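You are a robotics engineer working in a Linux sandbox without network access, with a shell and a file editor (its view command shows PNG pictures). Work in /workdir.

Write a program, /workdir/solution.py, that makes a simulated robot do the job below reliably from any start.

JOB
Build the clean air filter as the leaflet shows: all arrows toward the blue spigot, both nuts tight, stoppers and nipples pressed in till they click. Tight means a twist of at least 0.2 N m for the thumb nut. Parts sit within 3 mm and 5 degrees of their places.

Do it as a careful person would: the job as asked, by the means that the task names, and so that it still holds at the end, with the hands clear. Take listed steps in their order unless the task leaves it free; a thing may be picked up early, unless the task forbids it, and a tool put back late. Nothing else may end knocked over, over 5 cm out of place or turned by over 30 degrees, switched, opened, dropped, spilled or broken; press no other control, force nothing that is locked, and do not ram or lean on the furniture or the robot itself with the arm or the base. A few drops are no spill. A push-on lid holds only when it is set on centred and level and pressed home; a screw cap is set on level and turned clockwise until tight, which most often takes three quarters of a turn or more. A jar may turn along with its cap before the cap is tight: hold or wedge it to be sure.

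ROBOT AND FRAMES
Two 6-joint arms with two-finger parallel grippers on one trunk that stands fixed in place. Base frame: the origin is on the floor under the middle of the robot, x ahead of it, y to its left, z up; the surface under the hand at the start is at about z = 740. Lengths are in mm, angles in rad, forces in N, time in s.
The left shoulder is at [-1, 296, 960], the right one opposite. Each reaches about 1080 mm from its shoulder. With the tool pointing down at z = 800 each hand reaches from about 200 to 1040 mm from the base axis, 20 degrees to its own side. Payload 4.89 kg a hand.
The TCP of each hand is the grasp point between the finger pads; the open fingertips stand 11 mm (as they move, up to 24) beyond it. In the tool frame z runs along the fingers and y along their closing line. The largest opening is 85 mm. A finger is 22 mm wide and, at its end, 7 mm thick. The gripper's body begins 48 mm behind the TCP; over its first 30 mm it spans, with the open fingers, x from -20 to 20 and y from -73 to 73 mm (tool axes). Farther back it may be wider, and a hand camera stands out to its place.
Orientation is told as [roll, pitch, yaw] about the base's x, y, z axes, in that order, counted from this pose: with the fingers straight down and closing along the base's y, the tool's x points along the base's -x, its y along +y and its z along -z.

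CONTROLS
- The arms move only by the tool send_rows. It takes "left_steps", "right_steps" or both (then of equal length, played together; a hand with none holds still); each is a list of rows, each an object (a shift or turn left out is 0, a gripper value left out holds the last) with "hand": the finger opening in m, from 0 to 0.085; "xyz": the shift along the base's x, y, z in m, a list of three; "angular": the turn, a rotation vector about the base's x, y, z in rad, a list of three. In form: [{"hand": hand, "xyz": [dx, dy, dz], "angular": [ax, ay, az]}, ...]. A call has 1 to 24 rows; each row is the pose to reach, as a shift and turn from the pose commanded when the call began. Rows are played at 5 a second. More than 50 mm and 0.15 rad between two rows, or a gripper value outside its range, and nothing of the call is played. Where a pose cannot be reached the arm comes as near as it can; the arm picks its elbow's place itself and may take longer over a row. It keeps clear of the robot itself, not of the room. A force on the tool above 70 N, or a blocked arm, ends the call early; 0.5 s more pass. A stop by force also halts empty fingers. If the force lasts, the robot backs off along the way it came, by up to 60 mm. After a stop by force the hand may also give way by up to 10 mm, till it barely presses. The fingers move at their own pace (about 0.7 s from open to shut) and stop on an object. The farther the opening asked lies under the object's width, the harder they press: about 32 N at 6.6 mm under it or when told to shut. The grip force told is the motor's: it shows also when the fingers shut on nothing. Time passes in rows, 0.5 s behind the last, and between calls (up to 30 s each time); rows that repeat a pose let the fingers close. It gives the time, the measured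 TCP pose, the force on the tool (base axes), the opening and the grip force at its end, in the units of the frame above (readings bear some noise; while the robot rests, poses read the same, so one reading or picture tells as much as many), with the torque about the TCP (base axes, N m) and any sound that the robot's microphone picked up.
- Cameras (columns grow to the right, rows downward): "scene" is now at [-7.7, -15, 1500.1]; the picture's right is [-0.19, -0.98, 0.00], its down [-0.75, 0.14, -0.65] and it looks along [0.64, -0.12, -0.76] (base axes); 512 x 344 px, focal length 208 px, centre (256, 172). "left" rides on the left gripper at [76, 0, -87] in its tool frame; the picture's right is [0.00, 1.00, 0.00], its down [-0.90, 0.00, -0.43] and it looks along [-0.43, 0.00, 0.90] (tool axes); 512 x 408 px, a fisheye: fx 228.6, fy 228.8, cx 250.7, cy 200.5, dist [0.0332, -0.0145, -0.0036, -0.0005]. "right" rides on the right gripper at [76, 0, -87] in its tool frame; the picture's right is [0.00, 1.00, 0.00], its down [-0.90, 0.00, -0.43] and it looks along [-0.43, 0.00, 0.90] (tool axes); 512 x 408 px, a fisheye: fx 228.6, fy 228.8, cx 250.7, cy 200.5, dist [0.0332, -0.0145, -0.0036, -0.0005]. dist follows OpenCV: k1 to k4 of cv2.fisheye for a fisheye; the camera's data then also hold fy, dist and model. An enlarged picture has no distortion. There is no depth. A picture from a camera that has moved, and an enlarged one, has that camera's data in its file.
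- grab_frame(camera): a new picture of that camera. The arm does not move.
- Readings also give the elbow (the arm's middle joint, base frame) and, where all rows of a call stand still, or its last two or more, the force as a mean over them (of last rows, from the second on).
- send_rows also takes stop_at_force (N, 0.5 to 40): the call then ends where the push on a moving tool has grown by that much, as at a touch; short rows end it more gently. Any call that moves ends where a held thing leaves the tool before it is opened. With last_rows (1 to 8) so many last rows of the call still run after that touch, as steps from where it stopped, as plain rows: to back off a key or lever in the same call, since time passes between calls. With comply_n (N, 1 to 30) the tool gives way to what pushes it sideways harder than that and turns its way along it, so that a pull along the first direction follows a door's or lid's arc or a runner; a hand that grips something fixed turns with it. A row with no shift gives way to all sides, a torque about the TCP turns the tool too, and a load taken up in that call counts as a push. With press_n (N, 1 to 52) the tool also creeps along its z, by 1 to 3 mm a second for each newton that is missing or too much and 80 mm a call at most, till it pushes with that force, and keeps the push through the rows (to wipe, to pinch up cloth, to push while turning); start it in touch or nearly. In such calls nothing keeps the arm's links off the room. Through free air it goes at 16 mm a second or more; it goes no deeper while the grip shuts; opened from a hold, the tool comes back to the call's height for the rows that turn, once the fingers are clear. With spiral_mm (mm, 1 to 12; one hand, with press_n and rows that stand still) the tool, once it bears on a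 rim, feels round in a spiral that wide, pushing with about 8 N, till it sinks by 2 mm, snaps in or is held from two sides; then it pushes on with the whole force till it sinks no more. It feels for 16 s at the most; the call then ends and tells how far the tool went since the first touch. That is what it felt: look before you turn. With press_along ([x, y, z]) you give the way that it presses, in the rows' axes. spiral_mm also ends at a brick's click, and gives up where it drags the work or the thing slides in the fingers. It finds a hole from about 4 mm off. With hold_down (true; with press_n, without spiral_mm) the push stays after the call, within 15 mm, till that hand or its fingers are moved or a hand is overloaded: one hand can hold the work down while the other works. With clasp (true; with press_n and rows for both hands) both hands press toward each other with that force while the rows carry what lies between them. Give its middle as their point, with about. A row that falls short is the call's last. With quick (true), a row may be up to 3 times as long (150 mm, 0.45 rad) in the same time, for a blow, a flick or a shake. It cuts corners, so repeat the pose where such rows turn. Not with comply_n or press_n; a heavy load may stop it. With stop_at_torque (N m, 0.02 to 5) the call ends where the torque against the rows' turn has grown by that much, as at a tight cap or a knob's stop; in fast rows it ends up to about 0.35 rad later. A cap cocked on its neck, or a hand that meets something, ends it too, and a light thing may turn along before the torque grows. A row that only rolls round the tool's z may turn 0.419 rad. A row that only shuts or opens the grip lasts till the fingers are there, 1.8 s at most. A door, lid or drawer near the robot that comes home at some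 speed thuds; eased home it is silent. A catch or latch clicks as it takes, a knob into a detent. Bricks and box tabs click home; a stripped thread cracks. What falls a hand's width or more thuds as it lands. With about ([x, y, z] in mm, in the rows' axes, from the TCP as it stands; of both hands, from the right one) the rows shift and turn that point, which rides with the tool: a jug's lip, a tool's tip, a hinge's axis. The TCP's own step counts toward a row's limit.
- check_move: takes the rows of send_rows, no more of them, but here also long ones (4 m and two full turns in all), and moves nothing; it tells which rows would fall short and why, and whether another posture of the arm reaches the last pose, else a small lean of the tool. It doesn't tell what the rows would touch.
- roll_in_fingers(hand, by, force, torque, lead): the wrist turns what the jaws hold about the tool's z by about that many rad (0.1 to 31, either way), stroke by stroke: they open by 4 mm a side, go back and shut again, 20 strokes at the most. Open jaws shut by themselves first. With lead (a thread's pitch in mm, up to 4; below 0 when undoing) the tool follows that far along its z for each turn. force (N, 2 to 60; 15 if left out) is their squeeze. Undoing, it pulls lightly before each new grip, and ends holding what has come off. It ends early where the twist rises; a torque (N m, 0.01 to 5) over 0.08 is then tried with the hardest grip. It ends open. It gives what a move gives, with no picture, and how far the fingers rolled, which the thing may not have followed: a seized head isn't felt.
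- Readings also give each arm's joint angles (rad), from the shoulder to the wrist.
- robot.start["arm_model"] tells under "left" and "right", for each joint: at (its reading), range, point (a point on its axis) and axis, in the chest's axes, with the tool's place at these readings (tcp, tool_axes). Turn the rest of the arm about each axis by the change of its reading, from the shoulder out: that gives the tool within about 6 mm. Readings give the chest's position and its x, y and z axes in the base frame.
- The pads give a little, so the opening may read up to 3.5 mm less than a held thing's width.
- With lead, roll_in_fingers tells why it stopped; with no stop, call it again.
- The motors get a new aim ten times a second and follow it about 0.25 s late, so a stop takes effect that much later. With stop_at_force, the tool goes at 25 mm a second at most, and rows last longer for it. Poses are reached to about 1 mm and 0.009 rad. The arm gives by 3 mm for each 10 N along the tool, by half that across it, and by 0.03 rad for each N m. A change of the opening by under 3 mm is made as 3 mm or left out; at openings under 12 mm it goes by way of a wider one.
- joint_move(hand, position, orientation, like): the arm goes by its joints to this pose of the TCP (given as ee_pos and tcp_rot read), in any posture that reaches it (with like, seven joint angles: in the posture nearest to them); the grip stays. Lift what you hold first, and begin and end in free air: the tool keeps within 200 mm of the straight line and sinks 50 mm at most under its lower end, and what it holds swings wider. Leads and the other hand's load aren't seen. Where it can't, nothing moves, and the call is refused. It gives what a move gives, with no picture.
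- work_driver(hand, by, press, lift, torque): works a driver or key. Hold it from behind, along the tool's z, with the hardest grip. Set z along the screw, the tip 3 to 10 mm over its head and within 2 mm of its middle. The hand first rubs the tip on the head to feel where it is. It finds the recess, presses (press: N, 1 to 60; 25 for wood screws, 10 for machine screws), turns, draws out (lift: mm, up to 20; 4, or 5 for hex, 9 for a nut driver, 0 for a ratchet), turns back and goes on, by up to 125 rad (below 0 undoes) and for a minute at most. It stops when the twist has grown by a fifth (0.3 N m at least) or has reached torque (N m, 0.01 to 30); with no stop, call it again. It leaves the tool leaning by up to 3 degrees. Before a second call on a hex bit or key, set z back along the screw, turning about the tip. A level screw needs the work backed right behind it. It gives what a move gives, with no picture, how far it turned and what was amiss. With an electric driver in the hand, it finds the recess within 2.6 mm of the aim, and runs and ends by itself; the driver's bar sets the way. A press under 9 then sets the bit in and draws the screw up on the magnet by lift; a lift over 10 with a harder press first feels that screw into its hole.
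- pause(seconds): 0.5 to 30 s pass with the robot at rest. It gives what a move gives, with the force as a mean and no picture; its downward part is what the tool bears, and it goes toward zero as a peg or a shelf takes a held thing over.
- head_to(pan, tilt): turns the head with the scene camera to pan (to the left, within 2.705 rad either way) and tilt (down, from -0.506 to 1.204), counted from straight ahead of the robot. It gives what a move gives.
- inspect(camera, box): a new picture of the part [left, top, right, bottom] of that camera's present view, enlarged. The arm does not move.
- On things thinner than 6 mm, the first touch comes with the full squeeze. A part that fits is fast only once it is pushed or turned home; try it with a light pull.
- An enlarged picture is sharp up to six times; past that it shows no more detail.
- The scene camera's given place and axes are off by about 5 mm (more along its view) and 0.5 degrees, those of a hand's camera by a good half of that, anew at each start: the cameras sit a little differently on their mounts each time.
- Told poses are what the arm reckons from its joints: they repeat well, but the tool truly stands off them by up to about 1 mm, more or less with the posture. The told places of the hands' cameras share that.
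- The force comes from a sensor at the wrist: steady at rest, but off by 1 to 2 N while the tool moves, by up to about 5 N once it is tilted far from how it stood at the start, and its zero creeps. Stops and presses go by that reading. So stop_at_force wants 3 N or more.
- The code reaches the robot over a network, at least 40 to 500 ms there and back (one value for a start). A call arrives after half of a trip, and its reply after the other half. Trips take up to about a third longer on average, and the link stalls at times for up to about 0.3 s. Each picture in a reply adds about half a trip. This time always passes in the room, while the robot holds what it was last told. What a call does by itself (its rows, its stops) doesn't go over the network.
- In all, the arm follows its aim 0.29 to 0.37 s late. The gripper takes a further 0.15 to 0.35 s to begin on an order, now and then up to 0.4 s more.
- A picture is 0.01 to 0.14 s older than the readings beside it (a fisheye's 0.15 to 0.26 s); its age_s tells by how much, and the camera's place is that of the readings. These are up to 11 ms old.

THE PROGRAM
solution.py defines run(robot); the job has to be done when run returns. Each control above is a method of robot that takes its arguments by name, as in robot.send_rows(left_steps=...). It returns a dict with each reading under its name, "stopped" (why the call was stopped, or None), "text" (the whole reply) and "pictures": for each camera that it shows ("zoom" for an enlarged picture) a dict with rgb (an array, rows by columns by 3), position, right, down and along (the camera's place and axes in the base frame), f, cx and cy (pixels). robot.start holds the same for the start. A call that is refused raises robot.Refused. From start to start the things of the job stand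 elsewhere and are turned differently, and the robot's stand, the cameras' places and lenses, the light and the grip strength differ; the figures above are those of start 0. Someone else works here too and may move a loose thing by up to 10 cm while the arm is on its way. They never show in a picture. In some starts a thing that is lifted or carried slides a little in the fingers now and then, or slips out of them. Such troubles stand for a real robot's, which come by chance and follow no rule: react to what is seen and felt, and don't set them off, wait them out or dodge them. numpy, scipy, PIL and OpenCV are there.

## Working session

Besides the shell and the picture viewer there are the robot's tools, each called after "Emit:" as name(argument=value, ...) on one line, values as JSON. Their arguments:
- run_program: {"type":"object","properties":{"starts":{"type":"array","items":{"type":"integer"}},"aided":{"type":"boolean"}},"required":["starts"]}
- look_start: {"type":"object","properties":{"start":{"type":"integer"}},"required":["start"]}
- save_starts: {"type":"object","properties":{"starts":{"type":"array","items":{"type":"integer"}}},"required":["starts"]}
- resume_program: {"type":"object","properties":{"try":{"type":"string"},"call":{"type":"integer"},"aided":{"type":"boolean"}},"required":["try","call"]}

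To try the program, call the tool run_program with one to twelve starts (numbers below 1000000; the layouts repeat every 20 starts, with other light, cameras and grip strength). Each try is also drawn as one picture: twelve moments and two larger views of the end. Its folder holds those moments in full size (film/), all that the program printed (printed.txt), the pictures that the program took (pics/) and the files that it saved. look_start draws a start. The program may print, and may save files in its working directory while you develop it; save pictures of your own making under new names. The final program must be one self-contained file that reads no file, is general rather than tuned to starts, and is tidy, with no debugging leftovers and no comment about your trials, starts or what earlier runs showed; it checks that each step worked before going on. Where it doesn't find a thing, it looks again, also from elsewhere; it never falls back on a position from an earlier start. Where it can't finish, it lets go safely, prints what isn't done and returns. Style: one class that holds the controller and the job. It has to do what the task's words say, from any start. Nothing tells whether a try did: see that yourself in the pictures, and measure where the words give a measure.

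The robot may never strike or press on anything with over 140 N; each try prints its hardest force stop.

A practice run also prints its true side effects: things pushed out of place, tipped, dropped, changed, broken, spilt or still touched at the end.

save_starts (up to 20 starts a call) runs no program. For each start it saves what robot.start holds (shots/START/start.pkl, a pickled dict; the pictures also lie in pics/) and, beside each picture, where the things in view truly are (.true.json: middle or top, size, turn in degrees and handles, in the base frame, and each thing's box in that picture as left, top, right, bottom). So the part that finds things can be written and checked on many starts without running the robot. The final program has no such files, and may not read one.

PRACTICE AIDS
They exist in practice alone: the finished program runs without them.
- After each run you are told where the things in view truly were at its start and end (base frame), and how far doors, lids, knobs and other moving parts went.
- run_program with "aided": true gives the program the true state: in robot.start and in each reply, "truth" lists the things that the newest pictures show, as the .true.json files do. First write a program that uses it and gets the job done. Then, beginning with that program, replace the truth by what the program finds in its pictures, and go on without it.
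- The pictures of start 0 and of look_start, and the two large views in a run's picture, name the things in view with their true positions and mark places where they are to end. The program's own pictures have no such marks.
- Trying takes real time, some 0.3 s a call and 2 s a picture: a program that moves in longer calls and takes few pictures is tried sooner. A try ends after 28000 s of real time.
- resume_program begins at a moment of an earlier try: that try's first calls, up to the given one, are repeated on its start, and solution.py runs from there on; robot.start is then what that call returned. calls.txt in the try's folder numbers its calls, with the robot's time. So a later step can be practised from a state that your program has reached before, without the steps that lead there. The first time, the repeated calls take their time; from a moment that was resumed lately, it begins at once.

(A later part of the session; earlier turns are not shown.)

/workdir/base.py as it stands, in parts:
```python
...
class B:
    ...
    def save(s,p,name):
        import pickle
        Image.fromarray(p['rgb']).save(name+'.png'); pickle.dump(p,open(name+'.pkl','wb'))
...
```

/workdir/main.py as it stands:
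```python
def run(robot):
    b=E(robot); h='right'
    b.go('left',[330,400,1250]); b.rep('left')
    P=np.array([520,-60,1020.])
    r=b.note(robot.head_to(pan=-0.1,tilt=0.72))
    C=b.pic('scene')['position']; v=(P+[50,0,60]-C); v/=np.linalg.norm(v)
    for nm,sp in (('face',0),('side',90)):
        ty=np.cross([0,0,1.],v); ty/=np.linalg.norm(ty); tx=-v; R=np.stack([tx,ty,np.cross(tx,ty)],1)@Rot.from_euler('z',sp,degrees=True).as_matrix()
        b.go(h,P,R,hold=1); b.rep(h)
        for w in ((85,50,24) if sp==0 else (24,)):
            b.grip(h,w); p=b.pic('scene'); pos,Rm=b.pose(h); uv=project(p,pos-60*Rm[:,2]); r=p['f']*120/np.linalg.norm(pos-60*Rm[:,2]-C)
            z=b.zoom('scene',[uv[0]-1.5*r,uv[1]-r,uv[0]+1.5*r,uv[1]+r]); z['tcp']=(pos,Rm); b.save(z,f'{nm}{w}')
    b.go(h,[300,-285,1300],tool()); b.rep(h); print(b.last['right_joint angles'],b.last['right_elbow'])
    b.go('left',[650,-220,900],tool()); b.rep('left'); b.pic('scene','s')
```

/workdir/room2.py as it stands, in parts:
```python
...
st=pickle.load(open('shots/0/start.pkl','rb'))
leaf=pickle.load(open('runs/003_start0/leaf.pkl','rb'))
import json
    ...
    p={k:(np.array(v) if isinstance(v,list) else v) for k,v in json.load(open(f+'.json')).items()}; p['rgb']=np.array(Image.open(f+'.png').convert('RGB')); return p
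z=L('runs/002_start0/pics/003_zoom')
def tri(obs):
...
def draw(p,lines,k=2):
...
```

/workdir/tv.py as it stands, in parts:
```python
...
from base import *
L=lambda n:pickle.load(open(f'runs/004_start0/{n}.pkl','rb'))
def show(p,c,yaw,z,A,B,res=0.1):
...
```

View /workdir/v/a.png

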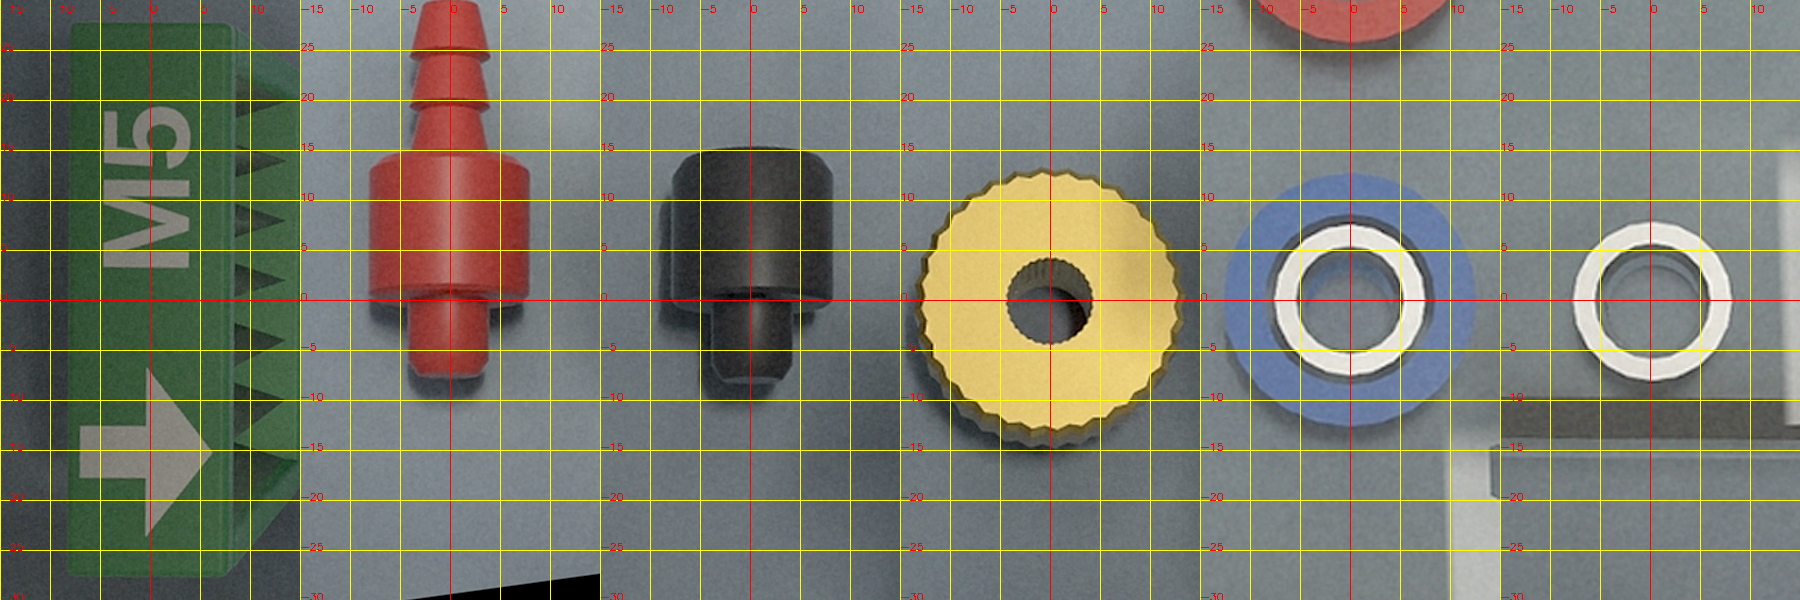

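```bash
cd /workdir; cat > src/10_geom.py <<'E'
"""Builds the clean air filter: eight cartridges, the cover, two nuts, three stoppers and two nipples.

Parts are found by fitting their edges to the hand cameras' pictures. Every grasp and every move is
first tried on a model of the arms and the room. Lengths are in mm; poses are 4 x 4 matrices.
"""
from itertools import product
from types import SimpleNamespace as Thing

import cv2
import numpy as np
from scipy import fft
from scipy.spatial.transform import Rotation

X, Y, Z = np.eye(3)
TABLE_Z = 740.0
TOOL_DOWN = np.diag([-1.0, 1.0, -1.0, 1.0])


# ---------------------------------------------------------------- poses

def shift(x=0.0, y=0.0, z=0.0):
    pose = np.eye(4)
    pose[:3, 3] = x, y, z
    return pose


def twist(rotvec):
    pose = np.eye(4)
    pose[:3, :3] = cv2.Rodrigues(np.asarray(rotvec, float))[0]
    return pose


def turn(axis, degrees):
    return twist(axis * np.radians(degrees))


def inv(pose):
    return np.linalg.inv(pose)


def apply(pose, points):
    return np.asarray(points, float) @ pose[:3, :3].T + pose[:3, 3]


def unit(v):
    return v / np.maximum(np.linalg.norm(v, axis=-1, keepdims=True), 1e-9)


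def rotvec_between(a, b):
    return Rotation.from_matrix(b[:3, :3] @ a[:3, :3].T).as_rotvec()


def degrees_between(a, b):
    return np.degrees(np.linalg.norm(rotvec_between(a, b)))


def distance(a, b):
    return np.linalg.norm(a[:3, 3] - b[:3, 3])


def heading(v):
    return np.degrees(np.arctan2(v[1], v[0]))


def nudged(pose, step, axes=np.eye(3)):
    """The pose shifted by step[:3] and turned about its origin by step[3:] degrees, along the given axes."""
    moved = pose.copy()
    moved[:3, :3] = cv2.Rodrigues(axes @ np.radians(step[3:]))[0] @ pose[:3, :3]
    moved[:3, 3] += axes @ step[:3]
    return moved


# ---------------------------------------------------------------- boxes: (x0, x1, y0, y1, z0, z1) in a frame

def placed_boxes(pose, boxes):
    """A list of (inverse pose of the box's middle, half sizes)."""
    spans = np.reshape(boxes, (-1, 3, 2))
    back = inv(pose)
    return [(shift(*-span.mean(1)) @ back, np.abs(span[:, 1] - span[:, 0]) / 2) for span in spans]


def box_distance(points, boxes):
    """The signed distance of each point to the nearest box."""
    back, half = (np.array(column) for column in zip(*boxes))
    out = np.abs(points @ back[:, :3, :3].transpose(0, 2, 1) + back[:, None, :3, 3]) - half[:, None]
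    return (np.linalg.norm(np.maximum(out, 0), axis=-1) + np.minimum(out.max(-1), 0)).min(0)


def hidden(points, eye, boxes):
    """Which points lie behind or inside one of the boxes, as seen from the eye."""
    covered = np.zeros(points.shape[:-1], bool)
    for back, half in boxes:
        start = apply(back, eye)
        ray = apply(back, points) - start + 1e-9
        a, b = (-half - start) / ray, (half - start) / ray
        near, far = np.minimum(a, b).max(-1), np.maximum(a, b).min(-1)
        covered |= (near < far) & (near < 1) & (far > 0)
    return covered


def box_points(box, step):
    """A grid of points on the surface of a box."""
    spans = np.reshape(box, (3, 2))
    lines = [np.linspace(a, b, int(np.ceil(abs(b - a) / step)) + 1) for a, b in spans]
    grid = np.array(list(product(*lines)))
    return grid[((grid == spans[:, 0]) | (grid == spans[:, 1])).any(1)]


E
cat > src/20_models.py <<'E'
# ---------------------------------------------------------------- edge models: rows of (point, tangent)

def polyline(corners, z, step, closed=True):
    corners = np.array([(*c, z)[:3] for c in corners], float)
    rows = []
    for a, b in zip(corners, np.roll(corners, -1, 0) if closed else corners[1:]):
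        n = max(1, round(np.linalg.norm(b - a) / step))
        rows += [[*(a + (b - a) * (i + 0.5) / n), *unit(b - a)] for i in range(n)]
    return np.array(rows)


def rectangle(half_x, half_y, z, step, x=0.0):
    return polyline([(x - half_x, -half_y), (x + half_x, -half_y), (x + half_x, half_y), (x - half_x, half_y)], z, step)


def circle(radius, z, step, x=0.0):
    a = np.linspace(0, 2 * np.pi, max(8, round(2 * np.pi * radius / step)), endpoint=False)
    return np.stack([x + radius * np.cos(a), radius * np.sin(a), 0 * a + z, -np.sin(a), np.cos(a), 0 * a], 1)


def cuboid_edges(half, eye, step):
    """The edges of a box about the origin that border a face turned toward the eye."""
    rows = []
    for axis, s, t in product(range(3), (-1, 1), (-1, 1)):
        i, j = (axis + 1) % 3, (axis + 2) % 3
        if s * eye[i] > half[i] or t * eye[j] > half[j]:
            ends = np.zeros((2, 3))
            ends[:, axis], ends[:, i], ends[:, j] = (1 - half[axis], half[axis] - 1), s * half[i], t * half[j]
            rows.append(polyline(ends, 0, step, closed=False))
    return np.vstack(rows)


def lathe_edges(profile, eye, step):
    """The outline of a solid of revolution about z; the profile lists (z, radius) from the bottom up."""
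    zs, rs = np.array(profile, float).T
    rows = [circle(r, z, step) for z, r in profile]
    for (z0, r0), (z1, r1), side in ((a, b, s) for a, b in zip(profile, profile[1:]) for s in (-1, 1)):
        reach = np.hypot(*eye[:2])
        if z1 - z0 > 2 and reach > 2 * r0:
            a = np.arctan2(eye[1], eye[0]) + side * np.arccos(r0 / reach)
            ends = [(r * np.cos(a), r * np.sin(a), z) for z, r in ((z0, r0), (z1, r1))]
            rows.append(polyline(ends, 0, step / 2, closed=False))
    rows = np.vstack(rows)
    sight = unit(eye - rows[:, :3])[:, None]

    def pierced(depths, swell):
        probe = rows[:, None, :3] + sight * depths[:, None]
        return (np.hypot(probe[..., 0], probe[..., 1]) < np.interp(probe[..., 2], zs, rs, -9, -9) + swell).any(1)

    ahead, behind = pierced(np.arange(0.7, 40, 0.7), -0.1), pierced(-np.arange(2.0, 40, 0.7), -0.9)
    return rows[~ahead & ~behind]


SLOTS = [-133.0 + 38 * k for k in range(8)]
STUDS = (-177.0, 177.0)
STOPPER_HOLES = (-114.0, -76.0, 114.0)
NIPPLE_HOLES = {"red": 38.0, "blue": 76.0}
CARTRIDGE_HALF = np.array([8.0, 27.5, 30.0])
ARROW = [(-6.7, -17.8), (0, -17.8), (0, -23.6), (6.7, -15.2), (0, -6.8), (0, -12.6), (-6.7, -12.6)]
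STOPPER = [(-8, 2.8), (-6.5, 4), (-0.01, 4), (0, 8), (12.8, 8), (14, 6.6)]
NIPPLE = STOPPER + [(14.01, 4), (19, 2.8), (19.01, 4), (24, 2.8), (24.01, 4), (29, 2.8)]
NUT = [(0, 8), (4.99, 8), (5, 13.2), (14.3, 13.2), (15, 12.7)]


def cartridge_edges(eye):
    body = cuboid_edges(CARTRIDGE_HALF, eye, 2.0)
    return np.vstack([body, polyline(ARROW, 30, 0.7)]) if eye[2] > 30 else body


def nut_edges(eye):
    return np.vstack([lathe_edges(NUT, eye, 1.0), circle(4.3, 15 if eye[2] > 7 else 0, 0.7)])


def cover_rings(eye=None):
    rings = [(u, r) for u in STUDS for r in (5.7, 8.0)]
    rings += [(u, r) for u in (*STOPPER_HOLES, *NIPPLE_HOLES.values()) for r in (5.3, 7.5)]
    rings += [(u, 12.6) for u in NIPPLE_HOLES.values()]
    return np.vstack([circle(r, 0, 1.5, u) for u, r in rings])


def housing_edges(eye=None):
    rows = [rectangle(192, 34, 0, 3), rectangle(162, 28.7, 0, 3)]
    return np.vstack(rows + [polyline([(u, -30), (u, 30)], 0, 2, closed=False) for u in (-192, -162, 162, 192)])


def block_edges(eye=None):
    return np.vstack([rectangle(100, 20, 0, 4)] + [circle(5, 0, 3, u) for u in (-80, -40, 0, 40, 80)])


# Frames: z is up in the finished filter and x is along the arrow. The origin is the middle of a cartridge,
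# the underside of a nut or of a plug's head, the middle of the top face of the housing, cover, block and
# table, and the middle of the leaflet's lower edge (x into its face, z up the sheet).
EDGES = {
    "cartridge": cartridge_edges,
    "nut": nut_edges,
    "stopper": lambda eye: lathe_edges(STOPPER, eye, 1.0),
    "nipple": lambda eye: lathe_edges(NIPPLE, eye, 1.0),
    "cover": cover_rings,
    "housing": housing_edges,
    "block": block_edges,
    "table": lambda eye: rectangle(350, 500, 0, 10),
    "leaflet": lambda eye: polyline([(0, 210, 0), (0, -210, 0), (0, -210, 297), (0, 210, 297)], 0, 5),
}
BOXES = {
    "cartridge": [(-8, 8, -27.5, 27.5, -30, 30)],
    "nut": [(-13, 13, -13, 13, 0, 15)],
    "stopper": [(-8, 8, -8, 8, 0, 14), (-4, 4, -4, 4, -8, 0)],
    "nipple": [(-8, 8, -8, 8, 0, 14), (-4, 4, -4, 4, -8, 29)],
    "cover": [(-192, 192, -34, 34, -8, 0), (-18, 18, -7, 7, 0, 22)],
    "housing": [(-192, 192, 24.5, 34, -68, 0), (-192, 192, -34, -24.5, -68, 0), (-192, 192, -45, 45, -68, -60),
                (-192, -162, -34, 34, -68, 0), (162, 192, -34, 34, -68, 0), (-181, -173, -4, 4, 0, 18),
                (173, 181, -4, 4, 0, 18), (-214, -192, -13, 13, -43, -17), (192, 214, -13, 13, -43, -17)],
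    "block": [(-100, 100, -20, 20, -16, 0)],
    "leaflet": [(0, 150, -212, 212, -60, 300)],
    "table": [(-350, 350, -500, 500, -200, 0)],
}
ROOM = [(-2000, 900, -900, -510, -740, 1500), (355, 900, -900, 1500, -740, 1500), (-300, 400, 510, 1500, -740, 162)]


E
cat > src/30_vision.py <<'E'
# ---------------------------------------------------------------- pictures

def project(pic, points):
    """The pixels at which points of the base frame show in a picture."""
    c = (points - pic.pose[:3, 3]) @ pic.pose[:3, :3]
    if pic.dist is None:
        scale = 1 / np.maximum(c[..., 2], 1.0)
    else:
        r = np.maximum(np.hypot(c[..., 0], c[..., 1]), 1e-9)
        theta = np.minimum(np.arctan2(r, c[..., 2]), 1.4)
        scale = theta * np.polyval([*pic.dist[::-1], 1], theta ** 2) / r
    return c[..., :2] * scale[..., None] * pic.focal + pic.centre


def in_view(pic, points, boxes=()):
    """Which points fall inside the picture and are hidden neither by the hand nor by the boxes."""
    uv, eye = project(pic, points), pic.pose[:3, 3]
    inside = ((uv > 3) & (uv < np.array(pic.rgb.shape[1::-1]) - 4)).all(-1)
    inside &= unit(points - eye) @ pic.pose[:3, 2] > 0.48
    return inside & ~hidden(points, eye, [*pic.hand_boxes, *boxes])


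def sample(image, uv):
    flat = uv.reshape(-1, 2).astype(np.float32)
    rows = np.resize(flat, (len(flat) // 1024 + 1, 1024, 2))
    values = cv2.remap(image, rows, None, cv2.INTER_LINEAR)
    return values.reshape(-1, *image.shape[2:])[:len(flat)].reshape(*uv.shape[:-1], *image.shape[2:])


def colours_at(pic, points):
    return sample(pic.rgb, project(pic, points))


def edge_field(rgb, blur):
    """For each pixel the strength (0 to 1) of a sharp edge, as a vector at twice the angle of its normal."""
    smooth = cv2.GaussianBlur(rgb, (0, 0), blur)
    gx, gy = cv2.Scharr(smooth, -1, 1, 0, scale=1 / 32), cv2.Scharr(smooth, -1, 0, 1, scale=1 / 32)
    doubled = np.stack([(gx * gx - gy * gy).sum(-1), 2 * (gx * gy).sum(-1)], -1)
    power = np.linalg.norm(doubled, axis=-1) + 1e-6
    strength = np.sqrt(power)
    noise = 2.5 * np.median(strength[smooth.sum(-1) > 20]) + 0.2
    window = np.ones((2 * round(1.5 * blur) + 1,) * 2, np.uint8)
    wide = np.ones((2 * round(4 * blur) + 1,) * 2, np.uint8)
    ridge = strength - cv2.morphologyEx(strength, cv2.MORPH_OPEN, wide)
    peak = cv2.GaussianBlur(cv2.dilate(ridge, window), (0, 0), blur)
    return doubled * (ridge / (peak + noise) / power)[..., None]


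def edge_response(pic, uv, normals, blur=1.0):
    if blur not in pic.fields:
        pic.fields[blur] = edge_field(pic.rgb, blur)
    field = sample(pic.fields[blur], uv)
    nx, ny = normals[..., 0], normals[..., 1]
    return field[..., 0] * (nx * nx - ny * ny) + field[..., 1] * 2 * nx * ny


def visible_edges(pic, edges, pose, boxes=()):
    rows = edges(apply(inv(pose), pic.pose[:3, 3]))
    return rows[in_view(pic, apply(pose, rows[:, :3]), boxes)]


def draw_edges(pic, rows, poses):
    """Pixels and normals of model edges, for one pose or a stack of poses."""
    turned = np.swapaxes(poses[..., :3, :3], -1, -2)
    points = rows[:, :3] @ turned + poses[..., None, :3, 3]
    uv = project(pic, points)
    along = unit(project(pic, points + 0.2 * rows[:, 3:] @ turned) - uv)
    return uv, along[..., ::-1] * [1, -1]


def nearest_edges(pic, uv, normals, reach):
    """For each point, the offset along its normal to the most likely edge, and that edge's strength."""
    offsets = np.arange(-np.ceil(2 * reach) - 1, np.ceil(2 * reach) + 1.5)
    response = edge_response(pic, uv[:, None] + offsets[:, None] * normals[:, None], normals[:, None])
    left, mid, right = response[:, :-2], response[:, 1:-1], response[:, 2:]
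    peaks = np.where((mid >= left) & (mid > right), np.maximum(mid, 0), 0)
    i, k = np.arange(len(uv)), (peaks * np.exp(-0.5 * (offsets[1:-1] / reach) ** 2)).argmax(1)
    bend = np.minimum(left[i, k] - 2 * mid[i, k] + right[i, k], -1e-6)
    return offsets[1:-1][k] + np.clip(0.5 * (left[i, k] - right[i, k]) / bend, -1, 1), peaks[i, k]


def adjust(pics, draw, spread, reach):
    """Finds the parameters that lay draw(parameters) on the pictures' edges; spread is their prior deviation.

    Returns them and the share of the drawn edges that the pictures confirm.
    """
    spread = np.asarray(spread, float)
    free, x = np.flatnonzero(spread), np.zeros(len(spread))
    for reach in np.geomspace(max(reach, 1.5), 1.5, 7):
        drawn = draw(x)
        uv, normals = (np.vstack(column) for column in zip(*drawn))
        found = [nearest_edges(pic, *d, reach) for pic, d in zip(pics, drawn)]
        offset, strength = (np.concatenate(column) for column in zip(*found))
        moved = [np.vstack([d[0] for d in draw(x + 0.01 * np.eye(len(x))[i])]) for i in free]
        slope = np.stack([((m - uv) * normals).sum(1) / 0.01 for m in moved], 1)
        step, prior = np.zeros(len(free)), spread[free] ** -2.0
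        for _ in range(6):
            weight = 0.3 * strength ** 2 / (1 + ((offset - slope @ step) / reach) ** 2) ** 2
            step = np.linalg.solve(slope.T * weight @ slope + np.diag(prior), slope.T @ (weight * offset) - prior * x[free])
        x[free] += step
    return x, float(np.mean(np.minimum(strength / 0.4, 1) * np.exp(-0.5 * ((offset - slope @ step) / 1.3) ** 2)))


FLAT = (10, 10, 0, 0, 0, 10)


def fit(pics, edges, pose, spread=FLAT, reach=2.0, axes=np.eye(3), boxes=()):
    """Refines a pose that is right to about reach mm. Returns it and its score from 0 to 1."""
    seen = [(pic, visible_edges(pic, edges, pose, boxes)) for pic in pics]
    seen = [(pic, rows) for pic, rows in seen if len(rows) > 15]
    if not seen:
        return pose, 0.0
    pixels = max(reach * pic.focal[0] / distance(pic.pose, pose) for pic, _ in seen)
    step, score = adjust([pic for pic, _ in seen],
                         lambda x: [draw_edges(pic, rows, nudged(pose, x, axes)) for pic, rows in seen], spread, pixels)
    return nudged(pose, step, axes), score


def best_of(pics, edges, pose, steps, blur, axes=np.eye(3), boxes=()):
    """Of the poses that the steps lead to, the one whose edges the pictures show best."""
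    poses = np.array([nudged(pose, np.array(step, float), axes) for step in steps])
    total = np.zeros(len(poses))
    for pic in pics:
        rows = visible_edges(pic, edges, pose, boxes)
        if len(rows):
            rows = rows[::len(rows) // 150 + 1]
            total += edge_response(pic, *draw_edges(pic, rows, poses), blur).sum(1)
    return poses[total.argmax()]


def plane_grid(middle, radius, z, res):
    steps = np.arange(-radius, radius, res)
    ys, xs = np.meshgrid(steps, steps, indexing="ij")
    return np.stack([middle[0] + xs, middle[1] + ys, 0 * xs + z], -1)


def match(pic, rows, middle, radius, z, res, yaws, count, boxes=()):
    """Searches the level plane at z for a flat edge pattern. Returns up to count of (score, x, y, yaw)."""
    grid = plane_grid(middle, radius, z, res)
    coarse = in_view(pic, grid[2::4, 2::4], boxes).astype(np.uint8)
    valid = cv2.erode(cv2.resize(coarse, grid.shape[:2], interpolation=cv2.INTER_NEAREST), np.ones((3, 3)))
    if valid.sum() < 100:
        return []
    pixel = abs(pic.pose[2, 3] - z) / pic.focal[0]
    image = sample(cv2.GaussianBlur(pic.rgb, (0, 0), max(0.4 * res / pixel, 0.3)), project(pic, grid))
    field = edge_field(image, 1.0) * valid[..., None]
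    size = fft.next_fast_len(len(grid) + int(np.abs(rows[:, :2]).max() * 1.2 / res))
    spectrum = fft.fft2((field[..., 0] + 1j * field[..., 1]).astype(np.complex64), (size, size))
    best, best_yaw = np.zeros(grid.shape[:2], np.float32), np.zeros(grid.shape[:2])
    for yaw in yaws:
        spin = np.exp(1j * np.radians(yaw))
        where, along = (rows[:, 0] + 1j * rows[:, 1]) * spin / res, (rows[:, 3] + 1j * rows[:, 4]) * spin
        pattern = np.zeros((size, size), np.complex64)
        np.add.at(pattern, (np.rint(where.imag).astype(int), np.rint(where.real).astype(int)), -along ** 2 / len(rows))
        score = fft.ifft2(spectrum * fft.fft2(pattern).conj()).real[:len(grid), :len(grid)]
        best_yaw[score > best] = yaw
        best = np.maximum(best, score)
    peaks = np.argwhere((best == cv2.dilate(best, np.ones((2 * round(5 / res) + 1,) * 2))) & (best > 0.12))
    return sorted(((best[i, j], *grid[i, j, :2], best_yaw[i, j]) for i, j in peaks), reverse=True)[:count]


E
cat > dev.py <<'E'
import glob,pickle,json,time
import numpy as np, cv2
from PIL import Image
for f in sorted(glob.glob('/workdir/src/[1-4]*.py')): exec(compile(open(f).read(),f,'exec'))
np.set_printoptions(precision=2,suppress=True,linewidth=160)
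def mk(p):
    T=np.eye(4); T[:3,:3]=np.stack([p['right'],p['down'],p['along']],1); T[:3,3]=p['position']
    return Thing(rgb=p['rgb'].astype('f4'),pose=T,focal=np.array([p['f'],p.get('fy',p['f'])]),centre=np.array([p['cx'],p['cy']])-0.5,dist=p.get('dist'),fields={},hand_boxes=[])
def LP(f): return mk(pickle.load(open(f,'rb')))
def LJ(f):
    p={k:(np.array(v) if isinstance(v,list) else v) for k,v in json.load(open(f+'.json')).items()}; p['rgb']=np.array(Image.open(f+'.png').convert('RGB')); return mk(p)
def truth(s):
    T={}
    for cn in ['scene','left','right']:
        for t in json.load(open(f'/workdir/shots/{s%20}/pics/000_{cn}.true.json'))['things']: T[(t['name'],tuple(t['centre']))]=t
    return list(T.values())
def overlay(pic,items,k=2,gamma=.7):
    im=(255*(cv2.resize(pic.rgb,None,fx=k,fy=k,interpolation=cv2.INTER_CUBIC).clip(0,255)/255)**gamma).astype('u1')
    for it in items:
        e,T=it[:2]; e=EDGES[e] if isinstance(e,str) else e
        rows=visible_edges(pic,e,T)
        if not len(rows): continue
        uv=(draw_edges(pic,rows,T)[0]+.5)*k-.5
        for q in uv: cv2.circle(im,(int(round(q[0])),int(round(q[1]))),0 if k<2 else 1,(0,255,0),-1)
        if len(it)>2: cv2.putText(im,it[2],(int(uv[:,0].min()),int(uv[:,1].min())-3),0,.45,(255,255,0))
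    return im
def sheet(ims,n,out='/workdir/v/a.png'):
    h=max(i.shape[0] for i in ims); w=max(i.shape[1] for i in ims)
    M=np.zeros((h*((len(ims)+n-1)//n),w*n,3),'u1')
    for k,i in enumerate(ims): M[(k//n)*h:(k//n)*h+i.shape[0],(k%n)*w:(k%n)*w+i.shape[1]]=i
    Image.fromarray(M).save(out)
def desc(T): return f'({T[0,3]:.2f},{T[1,3]:.2f},{T[2,3]:.2f}) yaw {heading(T[:3,0]):.2f} up {np.round(T[:3,2],3)}'
E
cat > t1.py <<'E'
from dev import *
leaf=LP('runs/003_start0/leaf.pkl'); z=LJ('runs/002_start0/pics/003_zoom'); o=[LP(f'runs/004_start0/{n}.pkl') for n in ('S0','S2')]+[LP('runs/005_start0/F85.pkl')]
T=shift(870,-88,744)@turn(Z,-2.3)@turn(Y,22)
pics=[leaf]+o
for it in range(2):
  ed=lambda x:(lambda e:polyline([(0,210+x[6],0),(0,-210-x[6],0),(0,-210-x[6],297+x[7]),(0,210+x[6],297+x[7])],0,1e9).repeat(1,0))
  base=EDGES['leaflet'](None)
  def rows(x,m):
      r=base[m].copy(); r[:,1]*=1+x[6]/210; r[:,2]*=1+x[7]/297; return r
  ms=[in_view(p,apply(T,base[:,:3])) for p in pics]
  x,s=adjust(pics,lambda x:[draw_edges(p,rows(x,m),nudged(T,x[:6],T[:3,:3])) for p,m in zip(pics,ms)],[10,10,10,0,5,5,5,5],10)
  T=nudged(T,x[:6],T[:3,:3]); print(x,s,desc(T))
Tt,s=fit(pics,EDGES['table'],shift(735,-130,740),reach=15); print(desc(Tt),s)
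sheet([overlay(p,[('leaflet',T),('table',Tt)],1) for p in pics+[z]],3)
E
python3 t1.py
```

```text
[ 0.48  0.95  0.04  0.    7.04 -0.27  0.45  4.13] 0.5884840304636417 (870.50,-87.07,743.86) yaw -2.60 up [ 0.48 -0.02  0.87]
[-0.52 -0.11  0.2   0.    0.15  0.07  0.36  4.06] 0.588304626188616 (870.13,-87.16,744.28) yaw -2.53 up [ 0.49 -0.02  0.87]
(749.56,-137.19,740.00) yaw -0.04 up [0. 0. 1.] 0.5115096311244566
```

View /workdir/v/a.png

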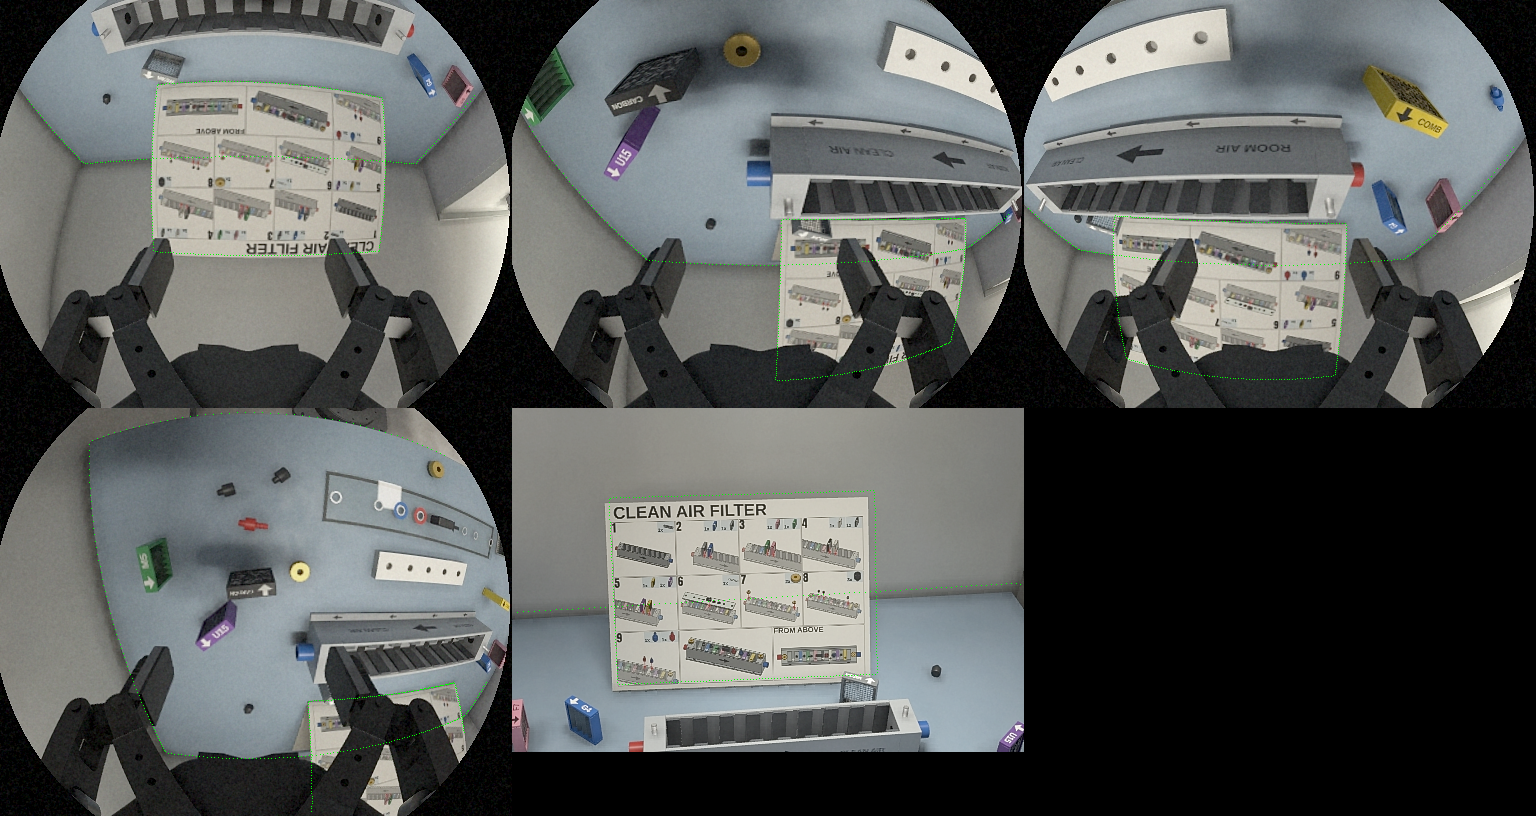

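```bash
cd /workdir && ls -la . src && cat kin.py
```

```text
.:
total 104
drwxr-xr-x  8 agent agent 4096 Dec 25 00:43 .
drwxr-xr-x 22 root  root  4096 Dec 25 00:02 ..
-rw-r--r--  1 agent agent 4343 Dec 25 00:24 base.py
-rw-r--r--  1 agent agent 1931 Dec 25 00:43 dev.py
-rw-r--r--  1 agent agent 2155 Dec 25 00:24 exp.py
-rw-r--r--  1 agent agent  830 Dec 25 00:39 g.py
-rw-r--r--  1 agent agent 2100 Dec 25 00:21 kin.py
-rw-r--r--  1 agent agent  461 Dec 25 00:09 lay.py
-rw-r--r--  1 agent agent  952 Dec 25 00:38 main.py
-rw-r--r--  1 agent agent 2308 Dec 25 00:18 meas.py
-rw-r--r--  1 agent agent 1075 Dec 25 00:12 mos.py
drwxr-xr-x  2 agent agent 4096 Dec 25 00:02 pics
-rw-r--r--  1 agent agent  630 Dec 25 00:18 room.py
-rw-r--r--  1 agent agent 1790 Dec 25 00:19 room2.py
drwxr-xr-x  9 agent agent 4096 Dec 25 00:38 runs
-rw-r--r--  1 agent agent  307 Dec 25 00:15 sheet.py
drwxr-xr-x 22 agent agent 4096 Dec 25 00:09 shots
-rw-r--r--  1 agent agent 7450 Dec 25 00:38 solution.py
drwxr-xr-x  2 agent agent 4096 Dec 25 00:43 src
drwxr-xr-x  3 agent agent 4096 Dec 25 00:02 start0
-rw-r--r--  1 agent agent  889 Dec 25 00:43 t1.py
-rw-r--r--  1 agent agent 1426 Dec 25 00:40 tv.py
drwxr-xr-x  2 agent agent 4096 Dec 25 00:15 v

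src:
total 28
drwxr-xr-x 2 agent agent 4096 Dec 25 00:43 .
drwxr-xr-x 8 agent agent 4096 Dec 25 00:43 ..
-rw-r--r-- 1 agent agent 3313 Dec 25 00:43 10_geom.py
-rw-r--r-- 1 agent agent 5525 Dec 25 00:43 20_models.py
-rw-r--r-- 1 agent agent 8122 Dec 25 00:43 30_vision.py
import pickle,numpy as np,cv2,json
from base import *
def ik(hand,p,R):
    m=np.array([1,1 if hand=='left' else -1,1.])
    z=R[:,2]*m; x=R[:,0]*m; w=(np.array(p)*m-[60,420,960])-242.1*z
    r=np.hypot(w[0],w[1]); a=np.arctan2(w[1],w[0])+np.arcsin(134/r)
    d=np.array([np.cos(a),np.sin(a),0]); n=np.array([-np.sin(a),np.cos(a),0])
    e=np.cross(z,n); e/=np.linalg.norm(e)
    w1=w-100*e+127*n; u,v=w1@d,w1[2]; L=np.hypot(u,v)
    c=(L*L-425**2-392**2)/(2*425*392)
    if c>1: return None
    q3=np.arccos(c); q2=np.arctan2(u,v)-np.arctan2(392*np.sin(q3),425+392*c)
    phi=np.arctan2(-e[2],e@d); q5=q2+q3-phi; q6=np.pi/2+np.arcsin(z@n)
    q7=np.arctan2(-(x@np.cross(e,z)),-(x@e))
    return np.array([-a,q2,q3,q5,q6,q7]),(w1+[60,420,960])*m,n*m,L
if __name__=='__main__':
  np.set_printoptions(precision=3,suppress=True)
  print(ik('left',[559.7,24.2,1093.9],tool()),ik('right',[633.6,-462.9,1076.2],tool()))
  tabs={}
  for s in range(20):
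    st=pickle.load(open(f'shots/{s}/start.pkl','rb'))
    o=ortho(st['pictures']['scene'],200,1250,-800,650,740,2.0).astype(float)+3
    c=np.log(o[...,2]/o[...,0]); ref=np.median(c[330:380,250:550]); 
    m=(c>ref-0.17)&(c<ref+.2)&(o.mean(-1)>35)
    m=cv2.morphologyEx(m.astype('u1'),cv2.MORPH_OPEN,np.ones((7,7),'u1'))
    n,l,stt,_=cv2.connectedComponentsWithStats(m); k=1+np.argmax(stt[1:,4]); m=l==k
    cols=np.where(m.sum(0)>120)[0]; rows=np.where(m.sum(1)>200)[0]
    yl,yr,xf=650-2*cols[0],-0+650-2*cols[-1],1250-2*rows[-1]
    T={}
    for cn in ['scene','left','right']:
        for t in json.load(open(f'shots/{s}/pics/000_{cn}.true.json'))['things']: T[(t['name'],tuple(t['centre']))]=t
    out=[]
    for (nme,cc),t in T.items():
        if 'housing' in nme: continue
        z=795 if cc[2]>760 else 765
        rl,rr=ik('left',[cc[0],cc[1],z],tool()),ik('right',[cc[0],cc[1],z],tool())
        cl=None if rr is None else (rr[1]+60*rr[2])[1]-(yr-50)
        if rl is None and (rr is None or cl<30): out.append((nme[:6],cc[:2],cl and round(cl)))
    tabs[s]=(int(xf),int(yl),int(yr))
    print(s,'front',xf,'left',yl,'right',yr,len(T),out)
```

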